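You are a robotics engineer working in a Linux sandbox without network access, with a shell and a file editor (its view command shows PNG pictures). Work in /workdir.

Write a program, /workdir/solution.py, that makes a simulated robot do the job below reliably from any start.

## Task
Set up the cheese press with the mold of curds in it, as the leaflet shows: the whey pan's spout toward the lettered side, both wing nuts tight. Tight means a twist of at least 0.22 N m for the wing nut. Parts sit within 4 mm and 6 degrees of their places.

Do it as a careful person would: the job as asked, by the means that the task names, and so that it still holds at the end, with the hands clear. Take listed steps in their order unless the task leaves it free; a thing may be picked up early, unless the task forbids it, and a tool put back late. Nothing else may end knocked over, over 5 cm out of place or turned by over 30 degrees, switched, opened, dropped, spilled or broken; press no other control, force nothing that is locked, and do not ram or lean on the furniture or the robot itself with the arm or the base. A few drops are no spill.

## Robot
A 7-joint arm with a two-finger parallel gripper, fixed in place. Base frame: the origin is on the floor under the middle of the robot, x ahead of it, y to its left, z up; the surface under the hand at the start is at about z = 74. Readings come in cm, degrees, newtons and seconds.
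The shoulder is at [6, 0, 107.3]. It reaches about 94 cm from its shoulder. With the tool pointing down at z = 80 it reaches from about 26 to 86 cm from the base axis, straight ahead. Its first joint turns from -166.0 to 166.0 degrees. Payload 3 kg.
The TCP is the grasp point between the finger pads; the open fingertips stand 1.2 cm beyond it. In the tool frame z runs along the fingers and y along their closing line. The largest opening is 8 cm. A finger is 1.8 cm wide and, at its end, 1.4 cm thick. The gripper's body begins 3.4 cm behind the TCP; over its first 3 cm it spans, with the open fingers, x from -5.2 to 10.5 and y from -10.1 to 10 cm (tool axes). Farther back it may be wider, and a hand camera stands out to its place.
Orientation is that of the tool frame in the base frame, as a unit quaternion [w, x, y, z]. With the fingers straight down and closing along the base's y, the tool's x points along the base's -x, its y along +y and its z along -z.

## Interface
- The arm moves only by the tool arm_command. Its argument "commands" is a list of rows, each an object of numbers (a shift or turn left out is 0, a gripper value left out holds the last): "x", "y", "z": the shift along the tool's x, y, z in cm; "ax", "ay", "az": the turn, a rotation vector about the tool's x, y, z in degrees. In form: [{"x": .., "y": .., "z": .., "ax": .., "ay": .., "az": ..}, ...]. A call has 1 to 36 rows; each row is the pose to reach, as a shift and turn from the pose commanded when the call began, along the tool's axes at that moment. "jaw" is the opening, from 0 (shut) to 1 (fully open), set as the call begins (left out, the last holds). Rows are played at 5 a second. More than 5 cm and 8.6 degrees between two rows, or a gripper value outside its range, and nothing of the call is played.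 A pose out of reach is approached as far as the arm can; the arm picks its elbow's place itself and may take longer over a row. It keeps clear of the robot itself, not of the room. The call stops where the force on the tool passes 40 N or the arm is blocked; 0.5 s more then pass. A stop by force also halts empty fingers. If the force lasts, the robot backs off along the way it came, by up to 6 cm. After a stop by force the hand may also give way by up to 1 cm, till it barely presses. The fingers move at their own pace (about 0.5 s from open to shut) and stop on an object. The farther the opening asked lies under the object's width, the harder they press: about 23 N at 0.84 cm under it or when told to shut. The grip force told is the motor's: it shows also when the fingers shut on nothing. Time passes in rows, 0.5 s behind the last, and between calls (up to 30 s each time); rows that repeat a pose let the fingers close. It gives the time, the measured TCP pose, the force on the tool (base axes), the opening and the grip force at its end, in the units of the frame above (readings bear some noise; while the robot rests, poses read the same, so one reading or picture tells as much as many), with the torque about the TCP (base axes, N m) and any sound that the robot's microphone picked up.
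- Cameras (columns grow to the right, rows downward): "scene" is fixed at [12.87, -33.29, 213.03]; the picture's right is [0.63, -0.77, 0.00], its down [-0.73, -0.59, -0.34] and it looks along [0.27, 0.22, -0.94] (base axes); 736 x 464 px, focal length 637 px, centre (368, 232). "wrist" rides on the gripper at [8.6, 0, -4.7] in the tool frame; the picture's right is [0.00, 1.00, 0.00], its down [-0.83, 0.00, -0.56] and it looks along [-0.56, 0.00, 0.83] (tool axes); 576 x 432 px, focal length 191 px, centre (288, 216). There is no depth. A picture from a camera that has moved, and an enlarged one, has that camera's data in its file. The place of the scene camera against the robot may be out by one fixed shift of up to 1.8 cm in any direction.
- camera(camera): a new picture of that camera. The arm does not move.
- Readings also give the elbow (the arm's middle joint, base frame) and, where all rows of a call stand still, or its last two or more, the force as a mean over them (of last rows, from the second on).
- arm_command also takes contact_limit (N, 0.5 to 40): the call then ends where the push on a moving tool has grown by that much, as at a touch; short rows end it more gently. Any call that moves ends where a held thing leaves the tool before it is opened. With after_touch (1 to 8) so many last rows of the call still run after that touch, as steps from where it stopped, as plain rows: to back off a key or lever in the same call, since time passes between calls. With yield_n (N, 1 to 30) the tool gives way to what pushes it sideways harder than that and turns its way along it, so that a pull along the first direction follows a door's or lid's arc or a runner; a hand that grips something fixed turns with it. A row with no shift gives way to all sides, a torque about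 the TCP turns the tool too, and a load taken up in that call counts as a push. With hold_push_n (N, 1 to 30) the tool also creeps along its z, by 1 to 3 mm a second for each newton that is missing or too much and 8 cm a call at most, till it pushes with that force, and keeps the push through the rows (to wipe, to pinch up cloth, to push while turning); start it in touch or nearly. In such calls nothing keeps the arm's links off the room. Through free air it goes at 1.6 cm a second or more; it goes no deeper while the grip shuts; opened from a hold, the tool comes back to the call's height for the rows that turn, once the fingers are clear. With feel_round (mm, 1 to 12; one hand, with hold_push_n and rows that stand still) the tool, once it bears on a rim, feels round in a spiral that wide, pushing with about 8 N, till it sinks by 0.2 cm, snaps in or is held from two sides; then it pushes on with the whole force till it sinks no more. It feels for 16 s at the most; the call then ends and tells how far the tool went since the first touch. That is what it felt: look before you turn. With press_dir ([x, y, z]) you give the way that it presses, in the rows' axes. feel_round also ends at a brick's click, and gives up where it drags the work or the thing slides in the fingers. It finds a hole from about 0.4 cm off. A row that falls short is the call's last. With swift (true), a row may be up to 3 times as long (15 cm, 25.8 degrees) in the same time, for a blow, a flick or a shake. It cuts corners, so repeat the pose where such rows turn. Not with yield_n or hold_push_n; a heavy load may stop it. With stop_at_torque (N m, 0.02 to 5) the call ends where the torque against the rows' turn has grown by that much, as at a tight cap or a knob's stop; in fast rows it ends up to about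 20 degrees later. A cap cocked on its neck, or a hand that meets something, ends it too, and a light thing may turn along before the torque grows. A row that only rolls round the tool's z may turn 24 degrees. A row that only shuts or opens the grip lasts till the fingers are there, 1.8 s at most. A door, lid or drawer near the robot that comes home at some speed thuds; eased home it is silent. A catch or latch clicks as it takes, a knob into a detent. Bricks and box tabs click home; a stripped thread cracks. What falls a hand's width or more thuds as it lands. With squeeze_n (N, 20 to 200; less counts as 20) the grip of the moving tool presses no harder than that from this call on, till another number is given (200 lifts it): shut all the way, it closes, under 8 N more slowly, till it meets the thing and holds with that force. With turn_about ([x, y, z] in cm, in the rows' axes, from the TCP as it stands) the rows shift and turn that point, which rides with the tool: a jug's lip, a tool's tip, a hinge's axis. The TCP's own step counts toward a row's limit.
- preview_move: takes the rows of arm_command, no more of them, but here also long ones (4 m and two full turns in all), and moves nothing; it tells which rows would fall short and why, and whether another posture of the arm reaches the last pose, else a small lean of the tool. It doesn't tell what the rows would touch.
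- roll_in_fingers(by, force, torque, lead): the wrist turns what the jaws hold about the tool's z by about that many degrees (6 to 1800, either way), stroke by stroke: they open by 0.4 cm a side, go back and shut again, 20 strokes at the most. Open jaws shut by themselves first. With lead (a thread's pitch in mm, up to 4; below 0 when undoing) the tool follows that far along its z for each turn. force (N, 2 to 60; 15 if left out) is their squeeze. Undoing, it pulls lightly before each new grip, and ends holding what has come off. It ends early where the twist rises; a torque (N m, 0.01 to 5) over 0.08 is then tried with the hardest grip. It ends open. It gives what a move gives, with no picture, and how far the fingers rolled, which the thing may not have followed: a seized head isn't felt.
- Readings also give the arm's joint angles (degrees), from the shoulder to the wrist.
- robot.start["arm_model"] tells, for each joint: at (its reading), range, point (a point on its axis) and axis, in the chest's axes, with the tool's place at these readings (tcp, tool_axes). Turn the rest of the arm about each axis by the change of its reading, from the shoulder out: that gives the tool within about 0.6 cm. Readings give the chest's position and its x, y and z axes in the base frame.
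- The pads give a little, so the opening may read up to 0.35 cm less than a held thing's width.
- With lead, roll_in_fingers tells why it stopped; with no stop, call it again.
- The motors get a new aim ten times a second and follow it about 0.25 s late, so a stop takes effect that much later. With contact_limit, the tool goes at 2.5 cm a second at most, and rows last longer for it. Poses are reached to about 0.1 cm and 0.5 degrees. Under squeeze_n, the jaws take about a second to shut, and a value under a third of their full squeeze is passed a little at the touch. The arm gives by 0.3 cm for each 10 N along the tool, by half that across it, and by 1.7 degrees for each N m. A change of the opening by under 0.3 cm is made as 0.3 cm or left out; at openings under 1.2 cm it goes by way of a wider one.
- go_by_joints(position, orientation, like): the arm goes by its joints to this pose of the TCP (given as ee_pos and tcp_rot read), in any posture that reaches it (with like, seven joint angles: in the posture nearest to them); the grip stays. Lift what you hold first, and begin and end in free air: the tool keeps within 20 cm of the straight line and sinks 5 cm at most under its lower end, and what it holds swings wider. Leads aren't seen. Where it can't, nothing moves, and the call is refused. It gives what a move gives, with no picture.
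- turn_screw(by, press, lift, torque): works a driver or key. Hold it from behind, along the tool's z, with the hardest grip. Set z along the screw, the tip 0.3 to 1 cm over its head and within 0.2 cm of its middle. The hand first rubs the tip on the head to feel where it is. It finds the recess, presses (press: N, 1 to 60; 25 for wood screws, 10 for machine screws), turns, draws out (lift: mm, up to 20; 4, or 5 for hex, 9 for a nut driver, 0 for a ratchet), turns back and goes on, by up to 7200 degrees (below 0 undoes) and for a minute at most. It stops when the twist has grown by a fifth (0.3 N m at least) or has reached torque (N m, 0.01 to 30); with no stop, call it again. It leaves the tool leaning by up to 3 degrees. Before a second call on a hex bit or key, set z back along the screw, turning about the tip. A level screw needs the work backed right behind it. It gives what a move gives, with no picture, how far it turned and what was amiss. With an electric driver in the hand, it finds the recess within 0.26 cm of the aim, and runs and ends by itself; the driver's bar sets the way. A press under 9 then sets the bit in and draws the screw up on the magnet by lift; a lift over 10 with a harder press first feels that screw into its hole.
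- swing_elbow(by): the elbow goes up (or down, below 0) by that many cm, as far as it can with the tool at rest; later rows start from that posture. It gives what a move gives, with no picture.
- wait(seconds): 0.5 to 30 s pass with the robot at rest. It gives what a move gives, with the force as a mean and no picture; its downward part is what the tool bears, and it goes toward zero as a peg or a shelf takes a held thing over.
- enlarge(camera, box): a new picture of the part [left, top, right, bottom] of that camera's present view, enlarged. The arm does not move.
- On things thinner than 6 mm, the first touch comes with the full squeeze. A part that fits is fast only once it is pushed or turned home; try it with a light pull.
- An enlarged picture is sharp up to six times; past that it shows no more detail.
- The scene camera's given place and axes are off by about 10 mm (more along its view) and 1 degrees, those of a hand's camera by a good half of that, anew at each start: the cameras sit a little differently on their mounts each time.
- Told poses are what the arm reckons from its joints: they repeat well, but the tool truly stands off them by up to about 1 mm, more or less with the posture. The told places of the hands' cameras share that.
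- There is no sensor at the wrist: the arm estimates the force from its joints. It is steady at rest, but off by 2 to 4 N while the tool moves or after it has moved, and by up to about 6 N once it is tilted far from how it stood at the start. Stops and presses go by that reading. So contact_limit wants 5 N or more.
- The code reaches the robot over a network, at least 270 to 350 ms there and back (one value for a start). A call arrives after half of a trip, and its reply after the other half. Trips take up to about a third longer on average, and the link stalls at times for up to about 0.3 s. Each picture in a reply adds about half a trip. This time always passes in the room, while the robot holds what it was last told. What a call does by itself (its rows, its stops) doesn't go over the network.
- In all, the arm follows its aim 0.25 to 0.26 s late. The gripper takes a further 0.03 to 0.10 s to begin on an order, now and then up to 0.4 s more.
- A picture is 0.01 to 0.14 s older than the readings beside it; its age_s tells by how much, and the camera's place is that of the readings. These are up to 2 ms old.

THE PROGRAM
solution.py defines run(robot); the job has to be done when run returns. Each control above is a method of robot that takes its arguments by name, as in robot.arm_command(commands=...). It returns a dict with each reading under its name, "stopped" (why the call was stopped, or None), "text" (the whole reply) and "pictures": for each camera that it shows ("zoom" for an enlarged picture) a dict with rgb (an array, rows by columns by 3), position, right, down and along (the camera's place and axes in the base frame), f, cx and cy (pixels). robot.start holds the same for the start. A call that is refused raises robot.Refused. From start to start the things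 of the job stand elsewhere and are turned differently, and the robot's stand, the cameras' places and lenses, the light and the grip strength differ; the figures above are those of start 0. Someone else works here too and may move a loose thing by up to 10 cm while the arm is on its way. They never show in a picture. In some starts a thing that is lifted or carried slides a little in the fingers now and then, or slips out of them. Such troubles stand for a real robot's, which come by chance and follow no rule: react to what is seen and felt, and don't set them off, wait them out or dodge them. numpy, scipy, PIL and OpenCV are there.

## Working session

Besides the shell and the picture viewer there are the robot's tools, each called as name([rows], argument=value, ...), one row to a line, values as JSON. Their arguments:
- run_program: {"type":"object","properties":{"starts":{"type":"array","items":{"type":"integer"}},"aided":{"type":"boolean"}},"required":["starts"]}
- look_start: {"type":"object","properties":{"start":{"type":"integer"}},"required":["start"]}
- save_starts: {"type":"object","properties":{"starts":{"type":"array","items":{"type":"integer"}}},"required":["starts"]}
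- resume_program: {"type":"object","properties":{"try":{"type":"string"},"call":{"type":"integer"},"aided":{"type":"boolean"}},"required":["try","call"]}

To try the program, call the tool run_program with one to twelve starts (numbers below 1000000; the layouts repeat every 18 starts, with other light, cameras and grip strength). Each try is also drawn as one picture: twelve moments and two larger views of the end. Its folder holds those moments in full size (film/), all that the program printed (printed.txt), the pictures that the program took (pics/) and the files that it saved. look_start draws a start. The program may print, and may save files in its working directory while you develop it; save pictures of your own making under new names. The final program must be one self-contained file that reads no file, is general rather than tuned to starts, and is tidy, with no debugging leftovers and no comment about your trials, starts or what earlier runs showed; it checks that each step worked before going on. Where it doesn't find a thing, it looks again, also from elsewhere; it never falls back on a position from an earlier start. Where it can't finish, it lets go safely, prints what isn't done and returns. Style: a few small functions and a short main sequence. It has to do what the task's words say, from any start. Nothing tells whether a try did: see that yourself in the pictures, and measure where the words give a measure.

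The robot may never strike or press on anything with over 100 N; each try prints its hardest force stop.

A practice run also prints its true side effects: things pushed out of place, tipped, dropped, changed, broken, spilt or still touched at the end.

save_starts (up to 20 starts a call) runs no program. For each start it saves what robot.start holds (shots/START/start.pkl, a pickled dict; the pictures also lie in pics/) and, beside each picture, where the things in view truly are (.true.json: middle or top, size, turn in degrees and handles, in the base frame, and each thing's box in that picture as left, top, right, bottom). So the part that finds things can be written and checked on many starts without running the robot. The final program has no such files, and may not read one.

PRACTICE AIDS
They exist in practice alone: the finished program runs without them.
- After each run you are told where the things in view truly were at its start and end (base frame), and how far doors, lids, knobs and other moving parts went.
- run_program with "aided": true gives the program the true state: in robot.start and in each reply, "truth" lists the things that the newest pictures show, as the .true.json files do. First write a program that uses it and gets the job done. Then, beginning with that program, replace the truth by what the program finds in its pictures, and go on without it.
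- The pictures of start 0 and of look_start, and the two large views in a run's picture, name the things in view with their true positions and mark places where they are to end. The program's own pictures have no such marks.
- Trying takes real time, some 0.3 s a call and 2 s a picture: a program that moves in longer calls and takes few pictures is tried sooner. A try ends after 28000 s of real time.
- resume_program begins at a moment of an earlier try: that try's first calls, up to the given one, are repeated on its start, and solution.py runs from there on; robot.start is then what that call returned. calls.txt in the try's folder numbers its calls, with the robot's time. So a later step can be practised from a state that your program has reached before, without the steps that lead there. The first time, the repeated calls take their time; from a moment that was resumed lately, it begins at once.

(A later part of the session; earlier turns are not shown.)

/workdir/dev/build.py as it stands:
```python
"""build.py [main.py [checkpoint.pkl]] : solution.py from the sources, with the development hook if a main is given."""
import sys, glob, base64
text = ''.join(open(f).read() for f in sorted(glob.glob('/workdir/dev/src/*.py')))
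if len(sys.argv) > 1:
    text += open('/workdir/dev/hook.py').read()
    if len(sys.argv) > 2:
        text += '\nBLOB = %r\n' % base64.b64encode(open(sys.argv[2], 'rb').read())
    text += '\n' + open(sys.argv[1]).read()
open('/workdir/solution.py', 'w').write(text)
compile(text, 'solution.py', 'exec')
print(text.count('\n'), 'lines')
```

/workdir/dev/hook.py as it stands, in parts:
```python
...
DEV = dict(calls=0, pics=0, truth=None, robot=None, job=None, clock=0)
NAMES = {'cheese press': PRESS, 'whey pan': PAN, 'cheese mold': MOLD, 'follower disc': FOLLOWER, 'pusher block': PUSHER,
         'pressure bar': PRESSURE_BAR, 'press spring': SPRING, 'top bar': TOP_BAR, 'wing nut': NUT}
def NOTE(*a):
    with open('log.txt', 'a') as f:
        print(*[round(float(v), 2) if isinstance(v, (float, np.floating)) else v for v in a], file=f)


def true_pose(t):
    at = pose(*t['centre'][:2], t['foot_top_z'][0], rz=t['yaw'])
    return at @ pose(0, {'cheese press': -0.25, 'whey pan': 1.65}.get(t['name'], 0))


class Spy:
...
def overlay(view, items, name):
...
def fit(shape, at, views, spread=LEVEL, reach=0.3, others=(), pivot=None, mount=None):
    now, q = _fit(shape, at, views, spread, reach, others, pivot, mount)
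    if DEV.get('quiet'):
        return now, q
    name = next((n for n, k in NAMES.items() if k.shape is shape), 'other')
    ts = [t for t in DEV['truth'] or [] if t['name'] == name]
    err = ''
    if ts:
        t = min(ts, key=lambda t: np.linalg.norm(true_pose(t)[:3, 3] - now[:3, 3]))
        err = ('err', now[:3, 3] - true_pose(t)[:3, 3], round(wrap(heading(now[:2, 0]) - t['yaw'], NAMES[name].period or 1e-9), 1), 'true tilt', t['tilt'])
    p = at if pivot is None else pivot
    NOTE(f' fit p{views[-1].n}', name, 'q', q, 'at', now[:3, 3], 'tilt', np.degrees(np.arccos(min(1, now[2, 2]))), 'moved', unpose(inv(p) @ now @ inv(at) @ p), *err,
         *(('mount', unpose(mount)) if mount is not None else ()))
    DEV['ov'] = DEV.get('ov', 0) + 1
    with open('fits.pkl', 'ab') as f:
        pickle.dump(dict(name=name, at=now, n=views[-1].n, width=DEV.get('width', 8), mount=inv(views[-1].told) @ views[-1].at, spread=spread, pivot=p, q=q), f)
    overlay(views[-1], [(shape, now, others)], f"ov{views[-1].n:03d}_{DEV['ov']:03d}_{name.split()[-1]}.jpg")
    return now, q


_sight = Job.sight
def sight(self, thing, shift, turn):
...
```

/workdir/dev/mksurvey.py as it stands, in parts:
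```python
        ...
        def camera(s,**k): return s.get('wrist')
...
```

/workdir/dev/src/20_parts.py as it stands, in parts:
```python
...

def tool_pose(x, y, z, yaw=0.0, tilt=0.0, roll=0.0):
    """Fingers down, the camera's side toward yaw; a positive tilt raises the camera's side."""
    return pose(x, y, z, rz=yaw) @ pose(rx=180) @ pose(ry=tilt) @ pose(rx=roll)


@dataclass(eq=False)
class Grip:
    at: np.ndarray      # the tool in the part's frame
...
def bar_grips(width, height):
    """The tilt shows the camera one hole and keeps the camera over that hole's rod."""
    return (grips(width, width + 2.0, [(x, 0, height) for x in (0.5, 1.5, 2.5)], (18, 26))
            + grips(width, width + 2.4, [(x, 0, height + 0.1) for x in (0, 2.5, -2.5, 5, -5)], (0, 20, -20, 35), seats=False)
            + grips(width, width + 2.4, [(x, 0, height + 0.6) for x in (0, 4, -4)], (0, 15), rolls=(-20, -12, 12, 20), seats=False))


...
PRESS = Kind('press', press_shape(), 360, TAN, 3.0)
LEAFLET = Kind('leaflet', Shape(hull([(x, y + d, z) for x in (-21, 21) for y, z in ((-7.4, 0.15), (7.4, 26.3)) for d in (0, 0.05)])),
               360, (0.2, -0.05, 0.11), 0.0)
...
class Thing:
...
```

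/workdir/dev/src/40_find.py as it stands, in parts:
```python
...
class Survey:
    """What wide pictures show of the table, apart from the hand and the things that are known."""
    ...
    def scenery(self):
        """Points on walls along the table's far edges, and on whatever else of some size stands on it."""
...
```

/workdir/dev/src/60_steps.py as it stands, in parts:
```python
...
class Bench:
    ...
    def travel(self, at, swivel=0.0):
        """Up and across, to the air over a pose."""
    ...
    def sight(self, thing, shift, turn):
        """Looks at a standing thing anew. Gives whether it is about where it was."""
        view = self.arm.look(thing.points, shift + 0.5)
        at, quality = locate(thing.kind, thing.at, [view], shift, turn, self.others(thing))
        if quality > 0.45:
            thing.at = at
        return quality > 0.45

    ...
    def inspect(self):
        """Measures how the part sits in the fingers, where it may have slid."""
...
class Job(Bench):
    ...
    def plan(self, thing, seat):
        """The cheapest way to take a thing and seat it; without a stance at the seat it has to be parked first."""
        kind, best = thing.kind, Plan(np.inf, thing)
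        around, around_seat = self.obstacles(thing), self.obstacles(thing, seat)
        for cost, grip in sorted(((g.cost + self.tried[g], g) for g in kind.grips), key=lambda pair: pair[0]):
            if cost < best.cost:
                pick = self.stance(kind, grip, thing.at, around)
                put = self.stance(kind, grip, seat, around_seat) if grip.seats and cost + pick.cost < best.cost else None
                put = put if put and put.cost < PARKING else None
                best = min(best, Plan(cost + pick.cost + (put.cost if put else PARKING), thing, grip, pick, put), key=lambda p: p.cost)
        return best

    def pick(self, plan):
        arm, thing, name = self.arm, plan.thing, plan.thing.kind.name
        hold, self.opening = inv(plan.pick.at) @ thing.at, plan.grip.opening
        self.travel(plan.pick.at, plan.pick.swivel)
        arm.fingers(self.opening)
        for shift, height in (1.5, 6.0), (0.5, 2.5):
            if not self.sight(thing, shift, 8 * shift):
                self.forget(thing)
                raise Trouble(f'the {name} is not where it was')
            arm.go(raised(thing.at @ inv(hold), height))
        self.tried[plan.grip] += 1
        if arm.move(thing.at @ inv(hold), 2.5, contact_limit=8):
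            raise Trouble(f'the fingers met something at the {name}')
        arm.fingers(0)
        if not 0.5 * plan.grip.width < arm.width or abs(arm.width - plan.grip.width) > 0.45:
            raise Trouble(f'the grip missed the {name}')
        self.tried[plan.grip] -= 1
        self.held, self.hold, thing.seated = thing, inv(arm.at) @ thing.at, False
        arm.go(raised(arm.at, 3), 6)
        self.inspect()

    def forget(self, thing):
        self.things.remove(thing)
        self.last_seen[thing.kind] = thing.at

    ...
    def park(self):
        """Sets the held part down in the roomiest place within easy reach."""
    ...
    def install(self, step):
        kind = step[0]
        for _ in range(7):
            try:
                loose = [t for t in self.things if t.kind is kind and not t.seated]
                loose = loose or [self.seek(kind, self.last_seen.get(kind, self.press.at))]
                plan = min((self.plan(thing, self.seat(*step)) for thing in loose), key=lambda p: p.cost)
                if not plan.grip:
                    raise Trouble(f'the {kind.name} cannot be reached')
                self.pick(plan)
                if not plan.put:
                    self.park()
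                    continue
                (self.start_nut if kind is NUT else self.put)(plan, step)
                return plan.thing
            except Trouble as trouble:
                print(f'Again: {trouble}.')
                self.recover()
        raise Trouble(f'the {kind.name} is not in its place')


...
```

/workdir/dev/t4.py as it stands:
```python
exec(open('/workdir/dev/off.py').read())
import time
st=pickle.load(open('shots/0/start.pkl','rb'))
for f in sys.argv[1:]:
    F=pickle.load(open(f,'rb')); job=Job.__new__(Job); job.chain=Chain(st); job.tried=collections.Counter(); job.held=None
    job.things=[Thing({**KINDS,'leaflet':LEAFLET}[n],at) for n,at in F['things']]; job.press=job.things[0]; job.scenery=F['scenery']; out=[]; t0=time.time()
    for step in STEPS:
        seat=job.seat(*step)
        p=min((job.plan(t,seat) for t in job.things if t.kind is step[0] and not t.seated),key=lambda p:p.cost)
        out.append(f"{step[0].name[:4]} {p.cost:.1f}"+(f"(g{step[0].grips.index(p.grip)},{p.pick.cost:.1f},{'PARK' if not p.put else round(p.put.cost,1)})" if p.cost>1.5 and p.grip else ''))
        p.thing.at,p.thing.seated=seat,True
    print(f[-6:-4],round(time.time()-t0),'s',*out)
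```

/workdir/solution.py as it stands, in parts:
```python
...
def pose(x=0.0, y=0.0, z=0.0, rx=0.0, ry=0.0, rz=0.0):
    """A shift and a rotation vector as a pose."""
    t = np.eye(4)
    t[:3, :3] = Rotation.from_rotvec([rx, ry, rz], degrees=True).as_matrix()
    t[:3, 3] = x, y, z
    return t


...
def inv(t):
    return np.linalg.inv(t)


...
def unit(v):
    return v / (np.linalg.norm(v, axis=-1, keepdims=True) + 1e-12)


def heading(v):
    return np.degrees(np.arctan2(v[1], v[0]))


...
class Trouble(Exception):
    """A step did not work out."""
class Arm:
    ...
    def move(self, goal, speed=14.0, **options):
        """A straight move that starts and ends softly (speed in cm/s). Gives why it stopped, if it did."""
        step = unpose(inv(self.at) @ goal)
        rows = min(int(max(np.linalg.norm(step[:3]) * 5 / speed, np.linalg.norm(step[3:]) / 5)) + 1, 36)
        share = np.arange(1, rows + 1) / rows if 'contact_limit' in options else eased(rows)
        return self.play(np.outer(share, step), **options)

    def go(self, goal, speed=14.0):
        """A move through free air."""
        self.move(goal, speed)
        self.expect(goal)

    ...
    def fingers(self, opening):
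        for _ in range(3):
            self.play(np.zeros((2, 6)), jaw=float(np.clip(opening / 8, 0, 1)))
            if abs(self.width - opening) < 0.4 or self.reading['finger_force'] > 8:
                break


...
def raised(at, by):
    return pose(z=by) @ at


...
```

```bash
cd /workdir && python3 - <<'EOF'
p='/workdir/dev/src/20_parts.py'; s=open(p).read()
a=s.index("def tool_pose("); b=s.index("@dataclass(eq=False)\nclass Kind")
s=s[:a]+'''def tool_pose(x, y, z, yaw=0.0, tilt=0.0):
    """Fingers down, the camera's side toward yaw; a positive tilt raises the camera's side."""
    return pose(x, y, z, rz=yaw) @ pose(rx=180) @ pose(ry=tilt)


@dataclass(eq=False)
class Grip:
    at: np.ndarray      # the tool in the part's frame
    width: float
    opening: float
    cost: float = 0.0
    use: str = 'seat'   # or 'park', to bring the part to a better place, or 'rake', to draw it nearer


def grips(width, opening, places, tilts=(0,), yaws=(0,), use='seat'):
    return [Grip(tool_pose(*place, yaw, tilt), width, opening, 0.1 * n + abs(tilt - tilts[0]) / 40 + 2 * (use == 'rake'), use)
            for (n, place), tilt, yaw in itertools.product(enumerate(places), tilts, yaws)]


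def bar_grips(width, height):
    """The tilt shows the camera one hole and keeps the camera over that hole's rod."""
    return (grips(width, width + 2.0, [(x, 0, height) for x in (0.5, 1.5, 2.5)], (18, 26))
            + grips(width, width + 2.4, [(x, 0, height + 0.1) for x in (0, 2.5, -2.5, 4.5, -4.5)], (0, 20, -20, 35), use='park')
            + grips(0, 7.0, [(0, width / 2 + 1.8, 1.85)], (30, 40), (90,), 'rake'))


'''+s[b:]
s=s.replace("seats=False","use='park'")
open(p,'w').write(s)
p='/workdir/dev/src/60_steps.py'; s=open(p).read()
s=s.replace("if grip.seats and cost","if grip.use == 'seat' and cost")
a=s.index("    def pick(self"); b=s.index("    def forget(")
s=s[:a]+'''    def reach(self, plan):
        """Brings the open fingers down round a part, which is checked on the way for having been moved."""
        arm, thing, name = self.arm, plan.thing, plan.thing.kind.name
        hold, self.opening = inv(plan.pick.at) @ thing.at, plan.grip.opening
        self.travel(plan.pick.at, plan.pick.swivel)
        arm.fingers(self.opening)
        for shift, height in (1.5, 6.0), (0.5, 2.5):
            if not self.sight(thing, shift, 8 * shift):
                self.forget(thing)
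                raise Trouble(f'the {name} is not where it was')
            arm.go(raised(thing.at @ inv(hold), height))
        if arm.move(thing.at @ inv(hold), 2.5, contact_limit=8):
            self.tried[plan.grip] += 1
            raise Trouble(f'the fingers met something at the {name}')

    def rake(self, thing):
        arm, begin = self.arm, self.arm.at
        arm.move(pose(*-7.5 * unit(begin[:2, 2])) @ begin, 2.5, contact_limit=7)
        thing.at = pose(*(arm.at - begin)[:2, 3] * 0.9) @ thing.at
        arm.go(pose(*0.7 * unit(begin[:2, 2])) @ arm.at, 4)

    def lift(self, thing, grip):
        arm = self.arm
        arm.fingers(0)
        if abs(arm.width - grip.width) > min(0.45, grip.width / 2):
            self.tried[grip] += 1
            raise Trouble(f'the grip missed the {thing.kind.name}')
        self.held, self.hold, thing.seated = thing, inv(arm.at) @ thing.at, False
        arm.go(raised(arm.at, 3), 6)
        self.inspect()

'''+s[b:]
s=s.replace('''                self.pick(plan)
                if not plan.put:
                    self.park()
                    continue
''','''                self.reach(plan)
                if plan.grip.use == 'rake':
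                    self.rake(plan.thing)
                    continue
                self.lift(plan.thing, plan.grip)
                if not plan.put:
                    self.park()
                    continue
''')
open(p,'w').write(s)

p='/workdir/dev/hook.py'; s=open(p).read()
a=s.index("_sight = Job.sight")
s=s[:a]+'''_find = Survey.find
def find(self, kind, least=0.45):
    DEV['quiet'] = True
    thing = _find(self, kind, least)
    DEV['quiet'] = False
    ts = [true_pose(t) for t in DEV['truth'] or [] if NAMES.get(t['name']) is kind]
    NOTE(' FIND', kind.name, *((thing.at[:2, 3], round(heading(thing.at[:2, 0])), 'err', min([np.linalg.norm(t[:2, 3] - thing.at[:2, 3]) for t in ts] + [99.0])) if thing else ('NONE',)))
    return thing
Survey.find = find


def print(*a, _print=print):
    NOTE('!!', DEV['clock'], *a, '| truth', [(t['name'], t['centre'], t['tilt']) for t in DEV['truth'] or [] if t['name'].split()[-1] in str(a) and t['name'] in NAMES])
    _print(*a)


def logged(name):
    inner = getattr(Job, name)
    def outer(self, *a):
        NOTE('>', name, *[f'{x.thing.kind.name} g{x.thing.kind.grips.index(x.grip)} {x.grip.use} cost {x.cost:.1f} sw {x.pick.swivel}' if isinstance(x, Plan) else '' for x in a])
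        r = inner(self, *a)
        if name in ('install', 'find_parts', 'run_down'):
            checkpoint(self, name + str(sum(t.seated for t in self.things)))
        return r
    setattr(Job, name, outer)
for _n in 'install find_parts run_down reach rake park put start_nut recover seek tighten turn_nut'.split():
    if hasattr(Job, _n): logged(_n)


def checkpoint(job, tag):
    state = dict(mount=job.arm.mount, bias=job.arm.bias, scenery=job.scenery.astype(np.float16), top=np.packbits(job.top), things=[(t.kind.name, t.at, t.seated) for t in job.things],
                 held=job.things.index(job.held) if job.held else None, hold=job.hold, calls=DEV['calls'], at=job.arm.at, opening=job.opening,
                 start={k: v for k, v in job.arm.robot.start.items() if k in ('arm_model', 'chest position')}, f=job.arm.lens['f'])
    pickle.dump(state, open(f'cp_{tag}.pkl', 'wb'))
    NOTE('== checkpoint', tag, 'call', DEV['calls'], 'clock', DEV['clock'], 'real', round(time.time() - DEV['t0']))


def restore(robot, blob):
    s = pickle.loads(base64.b64decode(blob))
    reading = robot.wait(seconds=0.5)
    robot.start = {**reading, **s['start'], 'pictures': robot.camera(camera='wrist')['pictures']}
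    job = Job(robot)
    job.arm.mount[:], job.arm.bias, job.scenery, job.hold = s['mount'], s['bias'], s['scenery'].astype(float), s['hold']
    job.top, job.opening = np.unpackbits(s['top'])[:AWAY.size].reshape(AWAY.shape) > 0, s['opening']
    kinds = {k.name: k for k in [*NAMES.values(), LEAFLET]}
    job.things = [Thing(kinds[n], at, seated) for n, at, seated in s['things']]
    job.press = next(t for t in job.things if t.kind is PRESS)
    job.held = None if s['held'] is None else job.things[s['held']]
    return job


_run = run
def run(robot):
    DEV['t0'] = time.time()
    robot = Spy(robot)
    try:
        main(robot)
    except Exception:
        NOTE('!! CRASH', traceback.format_exc())
        print(traceback.format_exc()[-200:])
    pickle.dump(DEV['truth'], open('truth_end.pkl', 'wb'))
'''
s=s.replace("    overlay(views[-1], [(shape, now, others)]","    if DEV.get('overlays', q < 0.55): overlay(views[-1], [(shape, now, others)]")
open(p,'w').write(s)
open('/workdir/dev/main0.py','w').write("main = _run\n")
p='/workdir/dev/build.py'; s=open(p).read()
s=s.replace("open('/workdir/solution.py', 'w')","else:\n    text = ''.join(l for l in text.splitlines(True) if 'NOTE(' not in l)\nopen('/workdir/solution.py', 'w')")
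open(p,'w').write(s)
EOF
python3 dev/t4.py dev/found_{20,23}.pkl; python3 dev/build.py dev/main0.py
```

```text
20 3 s whey 0.3 mold 0.1 foll 0.1 push 0.0 pres 0.2 spri 0.0 spri 3.2(g0,3.2,0.0) top  8.8(g27,0.5,PARK) wing 0.5 wing 7.0(g11,0.2,PARK)
23 3 s whey 0.8 mold 0.0 foll 0.0 push 0.0 pres 0.4 spri 0.0 spri 0.7 top  9.6(g27,1.3,PARK) wing 0.1 wing 0.6
1376 lines
```

```bash
cd /workdir && wc -l dev/src/*.py dev/hook.py dev/main0.py && cat dev/src/10_geometry.py dev/src/20_parts.py
```

```text
  131 dev/src/10_geometry.py
  130 dev/src/20_parts.py
  160 dev/src/30_vision.py
  130 dev/src/40_find.py
  276 dev/src/50_arm.py
  399 dev/src/60_steps.py
  148 dev/hook.py
    1 dev/main0.py
 1375 total
import collections
import functools
import itertools
from dataclasses import dataclass

import cv2
import numpy as np
from scipy.optimize import least_squares
from scipy.spatial import ConvexHull, cKDTree
from scipy.spatial.transform import Rotation

# ---------------------------------------------------------------- poses (4 x 4, cm, degrees)


def pose(x=0.0, y=0.0, z=0.0, rx=0.0, ry=0.0, rz=0.0):
    """A shift and a rotation vector as a pose."""
    t = np.eye(4)
    t[:3, :3] = Rotation.from_rotvec([rx, ry, rz], degrees=True).as_matrix()
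    t[:3, 3] = x, y, z
    return t


def unpose(t):
    return np.r_[t[:3, 3], Rotation.from_matrix(t[:3, :3]).as_rotvec(degrees=True)]


def inv(t):
    return np.linalg.inv(t)


def apply(t, points):
    return np.asarray(points, float) @ t[:3, :3].T + t[:3, 3]


def unit(v):
    return v / (np.linalg.norm(v, axis=-1, keepdims=True) + 1e-12)


def heading(v):
    return np.degrees(np.arctan2(v[1], v[0]))


def wrap(angle, period=360):
    return (angle + period / 2) % period - period / 2


def near(a, b, shift, turn):
    step = unpose(inv(a) @ b)
    return np.linalg.norm(step[:3]) < shift and np.linalg.norm(step[3:]) < turn


def raised(at, by):
    return pose(z=by) @ at


# ---------------------------------------------------------------- shapes


def hull(points):
    """Vertices and outward triangles of a convex solid."""
    points = np.array(points, float)
    solid = ConvexHull(points)
    faces = solid.simplices.copy()
    a, b, c = points[faces].transpose(1, 0, 2)
    flipped = np.sum(np.cross(b - a, c - a) * solid.equations[:, :3], axis=1) < 0
    faces[flipped] = faces[flipped, ::-1]
    return points, faces


def block(xs, ys, zs, chamfer=0.0):
    corners = np.array(list(itertools.product(xs, ys, zs)), float)
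    inward = chamfer * np.sign(corners.mean(axis=0) - corners)
    return hull(np.vstack([corners + inward * keep for keep in 1 - np.eye(3)]) if chamfer else corners)


def lathe(profile, sides=40, x=0.0):
    """A (radius, z) profile, outside going up, turned round the z axis; four sides make it square."""
    turn = (np.arange(sides) + 0.5) * 2 * np.pi / sides
    grow = 2 ** 0.5 if sides == 4 else 1
    points = [(x + grow * r * np.cos(a), grow * r * np.sin(a), z) for r, z in profile for a in turn]
    faces = []
    for ring, k in itertools.product(range(0, len(points) - sides, sides), range(sides)):
        a, b = ring + k, ring + (k + 1) % sides
        faces += [(a, b, b + sides), (a, b + sides, a + sides)]
    return np.array(points), np.array(faces)


class Shape:
    """A triangle mesh that knows which of its edges can show in a picture."""

    def __init__(self, *pieces):
        starts = np.cumsum([0] + [len(points) for points, _ in pieces])
        self.points = np.vstack([points for points, _ in pieces])
        faces = np.vstack([faces + start for (_, faces), start in zip(pieces, starts)])
        a, b, c = self.points[faces].transpose(1, 0, 2)
        normals = np.cross(b - a, c - a)
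        real = np.linalg.norm(normals, axis=1) > 1e-9
        self.faces, normals = faces[real], unit(normals[real])
        sides = {}
        for face, normal in zip(self.faces, normals):
            for edge in itertools.combinations(sorted(face), 2):
                sides.setdefault(edge, []).append(normal)
        sides = {edge: n for edge, n in sides.items() if len(n) == 2 and n[0] @ n[1] < 0.9999}
        self.edges, self.normals = np.array(list(sides)), np.array(list(sides.values()))
        self.sharp = np.sum(self.normals[:, 0] * self.normals[:, 1], axis=1) < 0.5
        self.low, self.high = self.points.min(axis=0), self.points.max(axis=0)

    def cloud(self):
        """Points on the surface, about 0.6 cm apart."""
        corners = self.points[self.faces]
        areas = np.linalg.norm(np.cross(corners[:, 1] - corners[:, 0], corners[:, 2] - corners[:, 0]), axis=1)
        random = np.random.default_rng(0)
        picks = random.choice(len(areas), int(8 * areas.sum()), p=areas / areas.sum())
        points = np.einsum('nk,nkj->nj', random.dirichlet([1, 1, 1], len(picks)), corners[picks])
        return points[np.unique(np.round(points / 0.6), axis=0, return_index=True)[1]]

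    def outline(self, eye):
        """The end points' indices of the contours and creases that face an eye."""
        facing = np.einsum('eij,ej->ei', self.normals, eye - self.points[self.edges[:, 0]]) > 0
        return self.edges[(facing[:, 0] != facing[:, 1]) | (self.sharp & facing.all(axis=1))]

    def hides(self, eye, points):
        """Which of the points the shape hides from an eye."""
        a, b, c = (self.points[self.faces] - eye).transpose(1, 0, 2)
        volume = np.sum(a * np.cross(b, c), axis=1)
        a, b, c, volume = (v[volume < 0] for v in (a, b, c, volume))
        rays = points - eye
        rays = rays - 0.08 * unit(rays)
        u, v, w = (rays @ np.cross(p, q).T for p, q in ((a, b), (b, c), (c, a)))
        return ((u <= 0) & (v <= 0) & (w <= 0) & (u + v + w < volume)).any(axis=1)


# ---------------------------------------------------------------- the things of the job
# Each frame has its origin under the thing's middle. In the press's frame the rods stand on the
# x axis, and the lettered side, the one with the two short cleats, faces -y, as the pan's spout does.

TABLE, SHOULDER = 74.0, np.array([6.0, 0.0])
BOARD, ROD_X, ROD_TOP = 3.38, 9.5, 23.13
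PITCH = 0.125


def press_shape():
    cleat = BOARD, BOARD + 0.83
    pieces = [block((-12.96, 12.96), (-7.98, 8.47), (0, BOARD), 0.21), block((-4.48, 4.48), (6.52, 7.47), cleat, 0.16)]
    for s in (-1, 1):
        pieces += [block((s * 6.33, s * 7.27), (-4.47, 4.47), cleat, 0.16),
                   block((s * 3.03, s * 5.47), (-7.28, -6.33), cleat, 0.16),
                   lathe([(0.755, BOARD), (0.755, 4.0), (0, 4.0)], 6, s * ROD_X),
                   lathe([(0.405, 4.0), (0.405, ROD_TOP - 0.23), (0.303, ROD_TOP), (0, ROD_TOP)], 24, s * ROD_X)]
    return Shape(*pieces)


def pan_shape():
    spout = -9.35, -6.05
    return Shape(lathe([(6.06, 0), (6.06, 1.97), (5.82, 1.97), (5.82, 0.4), (0, 0.4)], 4),
                 block((-1.35, 1.35), spout, (0.2, 0.4)), *[block((s * 1.17, s * 1.36), spout, (0.2, 1.2)) for s in (-1, 1)])


def bar_shape(width, height):
    holes = [lathe([(0.6, height), (0.52, height), (0.52, 0)], 24, s * ROD_X) for s in (-1, 1)]
    return Shape(block((-11.79, 11.79), (-width / 2, width / 2), (0, height)), *holes)


def nut_shape():
    wing = [(0.7, 1.25), (1.41, 2.42), (2.18, 2.42), (2.37, 1.62), (1.94, 0.82), (0.9, 0.45)]
    wings = [hull([(s * x, y, z) for x, z in wing for y in (-0.17, 0.17)]) for s in (-1, 1)]
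    return Shape(lathe([(0.43, 0), (1.07, 0), (0.8, 1.25), (0.43, 1.25), (0.43, 0)], 32), *wings)


def tool_pose(x, y, z, yaw=0.0, tilt=0.0):
    """Fingers down, the camera's side toward yaw; a positive tilt raises the camera's side."""
    return pose(x, y, z, rz=yaw) @ pose(rx=180) @ pose(ry=tilt)


@dataclass(eq=False)
class Grip:
    at: np.ndarray      # the tool in the part's frame
    width: float
    opening: float
    cost: float = 0.0
    use: str = 'seat'   # or 'park', to bring the part to a better place, or 'rake', to draw it nearer


def grips(width, opening, places, tilts=(0,), yaws=(0,), use='seat'):
    return [Grip(tool_pose(*place, yaw, tilt), width, opening, 0.1 * n + abs(tilt - tilts[0]) / 40 + 2 * (use == 'rake'), use)
            for (n, place), tilt, yaw in itertools.product(enumerate(places), tilts, yaws)]


def bar_grips(width, height):
    """The tilt shows the camera one hole and keeps the camera over that hole's rod."""
    return (grips(width, width + 2.0, [(x, 0, height) for x in (0.5, 1.5, 2.5)], (18, 26))
            + grips(width, width + 2.4, [(x, 0, height + 0.1) for x in (0, 2.5, -2.5, 4.5, -4.5)], (0, 20, -20, 35), use='park')
            + grips(0, 7.0, [(0, width / 2 + 1.8, 1.85)], (30, 40), (90,), 'rake'))


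@dataclass(eq=False)
class Kind:
    name: str
    shape: Shape
    period: int         # the least turn after which it looks the same; 0 if it is round
    tint: tuple         # brightness, redness and blueness against the table's, as logarithms
    level: float        # the height at which its footprint is looked for
    entry: float = 0.0  # how far over its seat its foot first meets something
    grips: list = ()

    def turns(self, step=0):
        """The turns that leave it as it is, or with a step those that do not."""
        return np.arange(0, self.period or 1, step) if step else np.arange(0, 360, self.period or 15)


TAN = 0.1, 0.085, -0.16
PRESS = Kind('press', press_shape(), 360, TAN, 3.0)
LEAFLET = Kind('leaflet', Shape(hull([(x, y + d, z) for x in (-21, 21) for y, z in ((-7.4, 0.15), (7.4, 26.3)) for d in (0, 0.05)])),
               360, (0.2, -0.05, 0.11), 0.0)
PAN = Kind('whey pan', pan_shape(), 360, (0.05, -0.09, 0.18), 1.0, 0.9,
           grips(0.24, 2.0, [(0, 6, 2.25), (2, 6, 2.25), (-2, 6, 2.25), (3.2, -6, 2.25), (-3.2, -6, 2.25)], (0, 12, -12), (0, 180))
           + grips(0.24, 2.0, [(6, 0, 2), (-6, 0, 2)], (0, 20), (90, 270), use='park'))
MOLD = Kind('mold', Shape(lathe([(0, 0), (5.26, 0), (5.26, 8.17), (4.91, 8.17), (4.91, 5.4), (0, 5.4)], 64)), 0, (0.1, -0.04, 0.07), 4.0, 1.9,
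            grips(0.35, 2.6, [(0, 5.08, 7.6)], (0, 15, 30), (0, 180)))
FOLLOWER = Kind('follower disc', Shape(lathe([(0, 0), (4.55, 0), (4.8, 0.25), (4.8, 1.48), (1.1, 1.48), (1.1, 3.08), (0.9, 3.28), (0, 3.28)], 64)),
                0, TAN, 1.2, 2.8, grips(2.2, 4.6, [(0, 0, 3.05)], (0, 12, -12, 24, 36)))
PUSHER = Kind('pusher block', Shape(lathe([(0, 0), (2.7, 0), (2.7, 4.28), (2.59, 4.39), (0, 4.39)], 48)), 0, (-0.65, 0.24, -0.08), 2.2, 1.9,
              grips(5.4, 7.8, [(0, 0, 3.8)], (0, 12, -12, 24, -24, 36, 48)))
PRESSURE_BAR = Kind('pressure bar', bar_shape(4.18, 1.78), 180, TAN, 1.2, 8.2, bar_grips(4.2, 1.7))
SPRING = Kind('spring', Shape(lathe([(0.7, 0), (0.9, 0), (1.02, 0.13), (1.02, 3.27), (0.92, 3.4), (0.8, 3.4), (0.7, 3.27), (0.7, 0)], 24)),
              0, (-0.2, -0.05, 0.12), 1.9, 6.4, grips(2.0, 4.0, [(0, 0, 3.5)], (0, 12, -12, 24, -24, 36)))
TOP_BAR = Kind('top bar', bar_shape(3.0, 1.59), 180, (-0.6, 0.55, 0.0), 1.0, 3.0, bar_grips(3.0, 1.65))
NUT = Kind('wing nut', nut_shape(), 180, (-0.75, 0.15, -0.42), 1.2, 1.4,
           grips(4.8, 6.8, [(0, 0, 2.0)], yaws=(90,))
           + grips(4.8, 6.8, [(0, 0, 2.0)], (15, -15, 30), (90,), use='park')
           + grips(0.34, 2.4, [(1.7, 0, 2.3)], (0, 15, -15, 30), (0, 180), use='park'))
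LARGEST_FIRST = [PAN, MOLD, PRESSURE_BAR, TOP_BAR, FOLLOWER, PUSHER, NUT, NUT, SPRING, SPRING]
ROD_END = Shape(lathe([(0.405, -1.2), (0.405, -0.23), (0.303, 0), (0, 0)], 24))

# The leaflet's steps: each part, and its place along the rods' line and over the table.
STEPS = [(PAN, 0, BOARD), (MOLD, 0, 3.8), (FOLLOWER, 0, 9.15), (PUSHER, 0, 10.63), (PRESSURE_BAR, 0, 15.0),
         (SPRING, -ROD_X, 16.8), (SPRING, ROD_X, 16.8), (TOP_BAR, 0, 20.2), (NUT, -ROD_X, 21.8), (NUT, ROD_X, 21.8)]


@dataclass(eq=False)
class Thing:
    kind: Kind
    at: np.ndarray
    seated: bool = False

    @property
    def points(self):
        return apply(self.at, self.kind.shape.points)


@functools.cache
def hand_shape(opening):
    """The hand as its camera sees it, a little oversize."""
    pieces = [block((-2.1, 2.1), (-10, 10), (-11, -3.4))]
    for s in (-1, 1):
        def corners(profile):
            return [(x, s * (opening / 2 + y), z) for x in (-1.05, 1.05) for y, z in profile]
        pieces += [hull(corners([(-0.05, 1.25), (1.5, 1.25), (1.5, -0.6), (-0.05, -0.6)])),
                   hull(corners([(0.7, -0.4), (1.7, -0.4), (2.9, -2.2), (2.9, -3.5), (1.2, -3.5), (1.2, -2.0)]))]
    return Shape(*pieces)
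```

```bash
cd /workdir && cat dev/src/30_vision.py dev/src/40_find.py
```

```text
# ---------------------------------------------------------------- fitting shapes to pictures

CAMERA = pose(8.58, 0, -4.7, ry=-34.2) @ pose(rz=90)
LEVEL = np.array([1.0, 1.0, 0, 0, 0, 1.0])


class View:
    """A picture of the hand's camera; `at` is the camera's pose once its mount's error is taken out."""

    def __init__(self, picture, mount, opening):
        self.rgb, self.f = picture['rgb'], picture['f']
        self.centre = np.array([picture['cx'], picture['cy']]) - 0.5
        self.size = np.array(self.rgb.shape[1::-1])
        self.told = pose(*picture['position'])
        axes = np.array([picture['right'], picture['down'], picture['along']]).T
        self.told[:3, :3] = Rotation.from_matrix(axes).as_matrix()
        self.at, self.tool = self.told @ mount, self.told @ inv(CAMERA)
        self.hand = hand_shape(round(opening, 1))
        self.image = cv2.GaussianBlur(np.sqrt(self.rgb.astype(np.float32) + 10), (0, 0), 0.8)

    def project(self, points):
        return self.f * points[..., :2] / np.maximum(points[..., 2:], 0.1) + self.centre

    def pixels(self, points):
        return self.project(apply(inv(self.at), points))

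    def shows(self, pixels, border=3):
        return ((pixels > border) & (pixels < self.size - 1 - border)).all(axis=-1)

    def scale(self, point):
        """Pixels per cm at a point."""
        return self.f / max(apply(inv(self.at), point)[2], 3)

    def edges(self, shape, at, others=(), count=400):
        """Points along the shape's visible edges, and the edges' directions, in the shape's frame."""
        eye, to_camera = self.at[:3, 3], inv(self.at) @ at
        ends = shape.points[shape.outline(apply(inv(at), eye))]
        lengths = np.linalg.norm(ends[:, 1] - ends[:, 0], axis=1)
        marks = (np.arange(3 * count) + 0.5) * lengths.sum() / (3 * count)
        k = np.searchsorted(np.cumsum(lengths), marks)
        along = unit(ends[k, 1] - ends[k, 0])
        points = ends[k, 1] - along * (np.cumsum(lengths)[k] - marks)[:, None]
        seen = self.shows(self.project(apply(to_camera, points)))
        points, along = points[seen], along[seen]
        pixels = self.project(apply(to_camera, points))
        apart = np.unique(np.round(pixels / 2), axis=0, return_index=True)[1]
        apart = np.sort(apart)[::max(1, round(len(apart) / count))]
        points, along = points[apart], along[apart]
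        for cover, cover_at in [(shape, at), (self.hand, self.tool), *others]:
            seen = ~cover.hides(apply(inv(cover_at), eye), apply(inv(cover_at) @ at, points))
            points, along = points[seen], along[seen]
        return points, along

    def lines(self, points, along, at):
        """The pixels of edge points and the edges' normals there."""
        pixels = self.pixels(apply(at, points))
        return pixels, unit(self.pixels(apply(at, points + 0.02 * along)) - pixels)[:, ::-1] * [1, -1]

    def nearest_edges(self, pixels, normals, reach):
        """How far along each normal the picture has an edge, and how strong that is (0 to 1)."""
        steps = np.arange(-reach - 1.5, reach + 1.6, 0.5)
        line = pixels[:, None] + steps[:, None] * normals[:, None]
        aside = (normals[:, ::-1] * [1.5, -1.5])[:, None]
        profile = sum(sample(self.image, line + k * aside, cv2.INTER_CUBIC) for k in (-1, 0, 1)) / 3
        slope = np.linalg.norm(profile[:, 2:] - profile[:, :-2], axis=2)
        left, middle, right, steps = slope[:, :-2], slope[:, 1:-1], slope[:, 2:], steps[2:-2]
        peaks = np.where((middle >= left) & (middle >= right), middle, 0)
        best = np.arange(len(pixels)), (peaks * np.exp(-(steps / reach) ** 2)).argmax(axis=1)
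        bend = np.minimum(left[best] - 2 * middle[best] + right[best], -1e-6)
        offsets = steps[best[1]] + np.clip(0.25 * (left[best] - right[best]) / bend, -0.25, 0.25)
        return offsets, np.clip((peaks[best] - 0.15) / 0.45, 0, 1)

    def edge_field(self):
        """The edges' directions as doubled angles, so that both signs of contrast count alike."""
        gx, gy = (cv2.Sobel(self.image, cv2.CV_32F, *order, scale=1 / 8) for order in ((1, 0), (0, 1)))
        field = np.dstack([(gx * gx - gy * gy).sum(axis=2), (2 * gx * gy).sum(axis=2)])
        return field / ((gx * gx + gy * gy).sum(axis=2, keepdims=True) + 0.1)


def sample(image, pixels, method=cv2.INTER_LINEAR):
    return cv2.remap(image, pixels.astype(np.float32), None, method, borderMode=cv2.BORDER_REPLICATE)


def search(shape, at, views, ranges, step, others=(), pivot=None):
    """The best pose on a grid of shifts (cm) and turns (degrees) in the pivot's frame."""
    pivot = at if pivot is None else pivot
    arm = np.linalg.norm(apply(inv(pivot) @ at, shape.cloud)[:, :2], axis=1).max()
    steps = [step] * 3 + [np.degrees(step / arm)] * 3
    axes = [np.linspace(-r, r, 2 * int(np.ceil(r / s)) + 1) for r, s in zip(ranges, steps)]
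    grid = np.array(list(itertools.product(*axes)))
    turns, scores = Rotation.from_rotvec(grid[:, 3:], degrees=True).as_matrix(), np.zeros(len(grid))
    for view in views:
        points, along = view.edges(shape, at, others, 160)
        if len(points) < 10:
            continue
        blur = max(0.8, 0.55 * step * view.scale(at[:3, 3]))
        field = cv2.GaussianBlur(view.edge_field, (0, 0), blur) * max(blur, 1.5)
        ends = apply(inv(pivot) @ at, [points, points + 0.05 * along])
        for chunk in np.array_split(np.arange(len(grid)), len(grid) // 1000 + 1):
            moved = ends[:, None] @ turns[chunk].transpose(0, 2, 1) + grid[chunk, None, :3]
            first, second = view.project(apply(inv(view.at) @ pivot, moved))
            tx, ty = np.moveaxis(unit(second - first), -1, 0)
            found = sample(field, first) * view.shows(first)[..., None]
            scores[chunk] += np.mean(found[..., 0] * (ty * ty - tx * tx) - found[..., 1] * 2 * tx * ty, axis=1)
    return pivot @ pose(*grid[scores.argmax()]) @ inv(pivot) @ at


def fit(shape, at, views, spread=LEVEL, reach=0.3, others=(), pivot=None, mount=None):
    """Pulls the shape's edges onto the pictures' edges. Gives its pose and the share of edges found.

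    spread tells how far the pose may be off, in the pivot's frame. With mount, the camera's mount
    error is fitted along with it, and that matrix and the views are updated.
    """
    pivot = at if pivot is None else pivot
    spread = np.r_[spread, np.repeat([1.5, 1.0], 3) * (mount is not None)]
    free, x, start = spread > 0, np.zeros(12), np.eye(4) if mount is None else mount.copy()

    def arrange(values):
        x[free] = values
        if mount is not None:
            mount[:] = start @ pose(*x[6:])
            for view in views:
                view.at = view.told @ mount
        return pivot @ pose(*x[:6]) @ inv(pivot) @ at

    def misfit(values):
        now, errors = arrange(values), [values / spread[free]]
        for view, points, pixels, normals, weight, span in matches:
            error = 3 * np.sum((view.pixels(apply(now, points)) - pixels) * normals, axis=1) / span
            errors.append(np.sign(error) * np.sqrt(weight * np.log1p(error ** 2)))
        return np.concatenate(errors)

    for share in (1, 0.7, 0.45, 0.3, 0.2, 0.1):
        now, matches, found = arrange(x[free]), [], []
        for view in views:
            points, along = view.edges(shape, now, others)
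            if len(points) < 10:
                continue
            scale = view.scale(apply(now, points.mean(axis=0)))
            span = max(2.0, max(share * reach, 0.07) * scale)
            pixels, normals = view.lines(points, along, now)
            offsets, strength = view.nearest_edges(pixels, normals, span)
            matches.append((view, points, pixels + offsets[:, None] * normals, normals, strength * 60 / len(points), span))
            found.append(strength * (np.abs(offsets) < max(1.0, 0.045 * scale)))
        if not matches:
            return at, 0.0
        now = arrange(least_squares(misfit, x[free], method='lm', x_scale=spread[free], max_nfev=5 * (free.sum() + 1)).x)
    return now, float(np.concatenate(found).mean())


def locate(kind, at, views, shift, turn=0.0, others=()):
    """The pose of a level thing that lies within shift (cm) and turn (degrees) of a guess."""
    turn, step = turn * bool(kind.period), max(shift / 7, 0.1)
    at = search(kind.shape, at, views, [shift, shift, 0, 0, 0, turn], step, others)
    if step > 0.15:
        at = search(kind.shape, at, views, [2 * step, 2 * step, 0, 0, 0, min(turn, 20 * step)], max(step / 3, 0.1), others)
    return fit(kind.shape, at, views, [1, 1, 0, 0, 0, 5 * bool(kind.period)], 0.15, others)


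# ---------------------------------------------------------------- finding things on the table

CELL = 0.4
CHART = np.dstack(np.meshgrid(np.arange(-30, 115, CELL), np.arange(-80, 110, CELL)))
AWAY = np.linalg.norm(CHART - SHOULDER, axis=2)


def paint(mask, pixels, faces):
    for corners in (16 * pixels[faces].clip(-5000, 5000)).astype(np.int32):
        cv2.fillConvexPoly(mask, corners, 1, shift=4)
    return mask


def widened(mask, cells):
    return cv2.distanceTransform(np.uint8(mask == 0), cv2.DIST_L2, 5) <= cells


def chart_pixels(view, level):
    return view.pixels(np.dstack([CHART, np.full(AWAY.shape, TABLE + level)]))


def tints(view):
    """The picture's colours against the table's, which is the commonest one near the hand."""
    logs = np.log(cv2.GaussianBlur(view.rgb, (0, 0), 1) + np.float32(8)) @ np.float32([[1 / 3, 1, 0], [1 / 3, -1, -1], [1 / 3, 0, 1]])
    pixels = chart_pixels(view, 0)
    nearby = view.shows(pixels) & (AWAY > 35) & (AWAY < 80) & (np.linalg.norm(CHART - view.tool[:2, 3], axis=2) < 50)
    found = sample(logs, pixels)[nearby][::20]
    tree = cKDTree(found[:, 1:])
    commonest = found[tree.query_ball_point(found[:, 1:], 0.02, return_length=True).argmax(), 1:]
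    return logs - np.median(found[tree.query_ball_point(commonest, 0.03)], axis=0)


def likeness(colours, tint):
    """How much (0 to 1) the colours are like a tint, or like its blend with the table's."""
    size = np.hypot(*tint[1:])
    share = colours[..., 1:] @ tint[1:] / size ** 2
    aside = np.linalg.norm(colours[..., 1:] - share[..., None] * tint[1:], axis=-1)
    return (np.clip(np.minimum(2 * share - 0.5, 4.5 - 2 * share), 0, 1)
            * np.exp(-(aside / (0.02 + 0.3 * size)) ** 2 - ((colours[..., 0] - tint[0]) / 0.7) ** 4))


def bareness(colours):
    return np.clip(2 - np.linalg.norm(colours[..., 1:], axis=-1) / 0.03, 0, 1) * (np.abs(colours[..., 0] + 0.1) < 0.55)


def main_patch(mask):
    """The convex hull of a mask's largest patch, less its thin runners."""
    outlines = cv2.findContours(np.uint8(mask), cv2.RETR_EXTERNAL, cv2.CHAIN_APPROX_SIMPLE)[0]
    patch = cv2.fillPoly(np.zeros(mask.shape, np.uint8), sorted(outlines, key=cv2.contourArea)[-1:], 1)
    core = cv2.findNonZero(np.uint8(~widened(patch == 0, 6 / CELL)))
    return mask if core is None else widened(cv2.fillConvexPoly(0 * patch, cv2.convexHull(core), 1), 6.8 / CELL)


class Survey:
    """What wide pictures show of the table, apart from the hand and the things that are known."""

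    def __init__(self, views, known):
        self.views, self.known, self.tints = views, [], [tints(view) for view in views]
        self.covers = [paint(np.zeros(view.rgb.shape[:2], np.uint8), view.pixels(apply(view.tool, view.hand.points)), view.hand.faces)
                       for view in views]
        self.top = main_patch(cv2.blur(self.chart(bareness, 0), (9, 9)) > 0.7)
        for thing in known:
            self.explain(thing)

    def explain(self, thing):
        self.known.append((thing.kind.shape, thing.at))
        for view, cover in zip(self.views, self.covers):
            own = paint(0 * cover, view.pixels(apply(thing.at, thing.kind.shape.points)), thing.kind.shape.faces)
            cover |= cv2.dilate(own, np.ones((7, 7)))

    def mean(self, measure, pixels, unseen=0.0, axis=()):
        """A measure of the colours at each picture's pixels, as a mean over the pictures that show them."""
        total, count = 0.01 * unseen, 0.01
        for view, tint, cover, where in zip(self.views, self.tints, self.covers, pixels):
            shown = view.shows(where) * (sample(cover, where) == 0)
            total, count = total + np.sum(measure(sample(tint, where)) * shown, axis), count + np.sum(shown, axis)
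        return np.float32(total / count)

    def chart(self, measure, level, unseen=0.0):
        return self.mean(measure, [chart_pixels(view, level) for view in self.views], unseen)

    def guesses(self, kind):
        """Poses at which a footprint is filled with the kind's colour and has bare table round it."""
        alike = self.chart(lambda colours: likeness(colours, kind.tint), kind.level)
        bare, inland = self.chart(bareness, kind.level, 0.8), ~widened(~self.top, 2 / CELL) & (AWAY < 102)
        half, gap = int((np.abs(kind.shape.points[:, :2]).max() * 1.2 + kind.level + 3) / CELL), 0.5 + 0.7 * kind.level
        found, best = [], []
        for turn in kind.turns(5 if half > 30 else 20):
            corners = apply(pose(rz=turn), kind.shape.points)[:, :2] / CELL + half
            inside = paint(np.zeros((2 * half + 1,) * 2, np.uint8), corners, kind.shape.faces)
            ring = widened(inside, (gap + 1.5) / CELL) & ~widened(inside, gap / CELL)
            score = cv2.filter2D(alike, -1, inside / inside.sum()) * cv2.filter2D(bare, -1, ring / ring.sum()) * inland
            peaks = (score == cv2.dilate(score, np.ones((9, 9)))) & (score > 0.12)
            found += [(value, pose(*place, TABLE, rz=turn)) for value, place in zip(score[peaks], CHART[peaks])]
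        found.sort(key=lambda guess: -guess[0])
        for value, at in found[:200]:
            if value > 0.6 * found[0][0] and not any(near(at, other, 3.5, 45 if kind.period == 360 else 999) for _, other in best):
                best.append((value, at))
        return best[:5]

    def colour_share(self, kind, at):
        cloud = kind.shape.cloud[::len(kind.shape.cloud) // 300 + 1]
        pixels = [view.pixels(apply(at, cloud)) - 1e4 * kind.shape.hides(apply(inv(at), view.at[:3, 3]), cloud)[:, None] for view in self.views]
        return self.mean(lambda colours: likeness(colours, kind.tint), [p[None] for p in pixels], axis=None)

    def find(self, kind, least=0.45):
        """The surest thing of a kind that is not yet known, or None."""
        best, thing = 0.12, None
        for value, at in self.guesses(kind):
            at, quality = locate(kind, at, self.views, 6.0 if kind is LEAFLET else 1.0 + 0.4 * kind.level,
                                 7 if kind.shape.high[0] > 5 else 30, self.known)
            score = quality * self.colour_share(kind, at) * value ** 0.5
            if quality > least and score > best:
                best, thing = score, Thing(kind, at)
        if thing:
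            self.explain(thing)
        return thing

    def scenery(self):
        """Points on walls along the table's far edges, and on whatever else of some size stands on it."""
        rim = cv2.findContours(np.uint8(self.top), cv2.RETR_EXTERNAL, cv2.CHAIN_APPROX_NONE)[0][0][::4, 0]
        rim = CHART[rim[:, 1], rim[:, 0]]
        along = np.roll(rim, 2, axis=0) - np.roll(rim, -2, axis=0)
        walls = rim[rim[:, 0] * along[:, 1] > rim[:, 1] * along[:, 0]]
        foreign = np.uint8((self.chart(bareness, 0, 1) < 0.3) & self.top & (AWAY > 55))
        clutter = CHART[::4, ::4][widened(cv2.erode(foreign, np.ones((9, 9))), 6 / CELL)[::4, ::4]]
        return np.vstack([np.c_[places, np.full(len(places), TABLE + z)] for places, top in ((walls, 70), (clutter, 12))
                          for z in np.arange(0, top, 1.6)])
```

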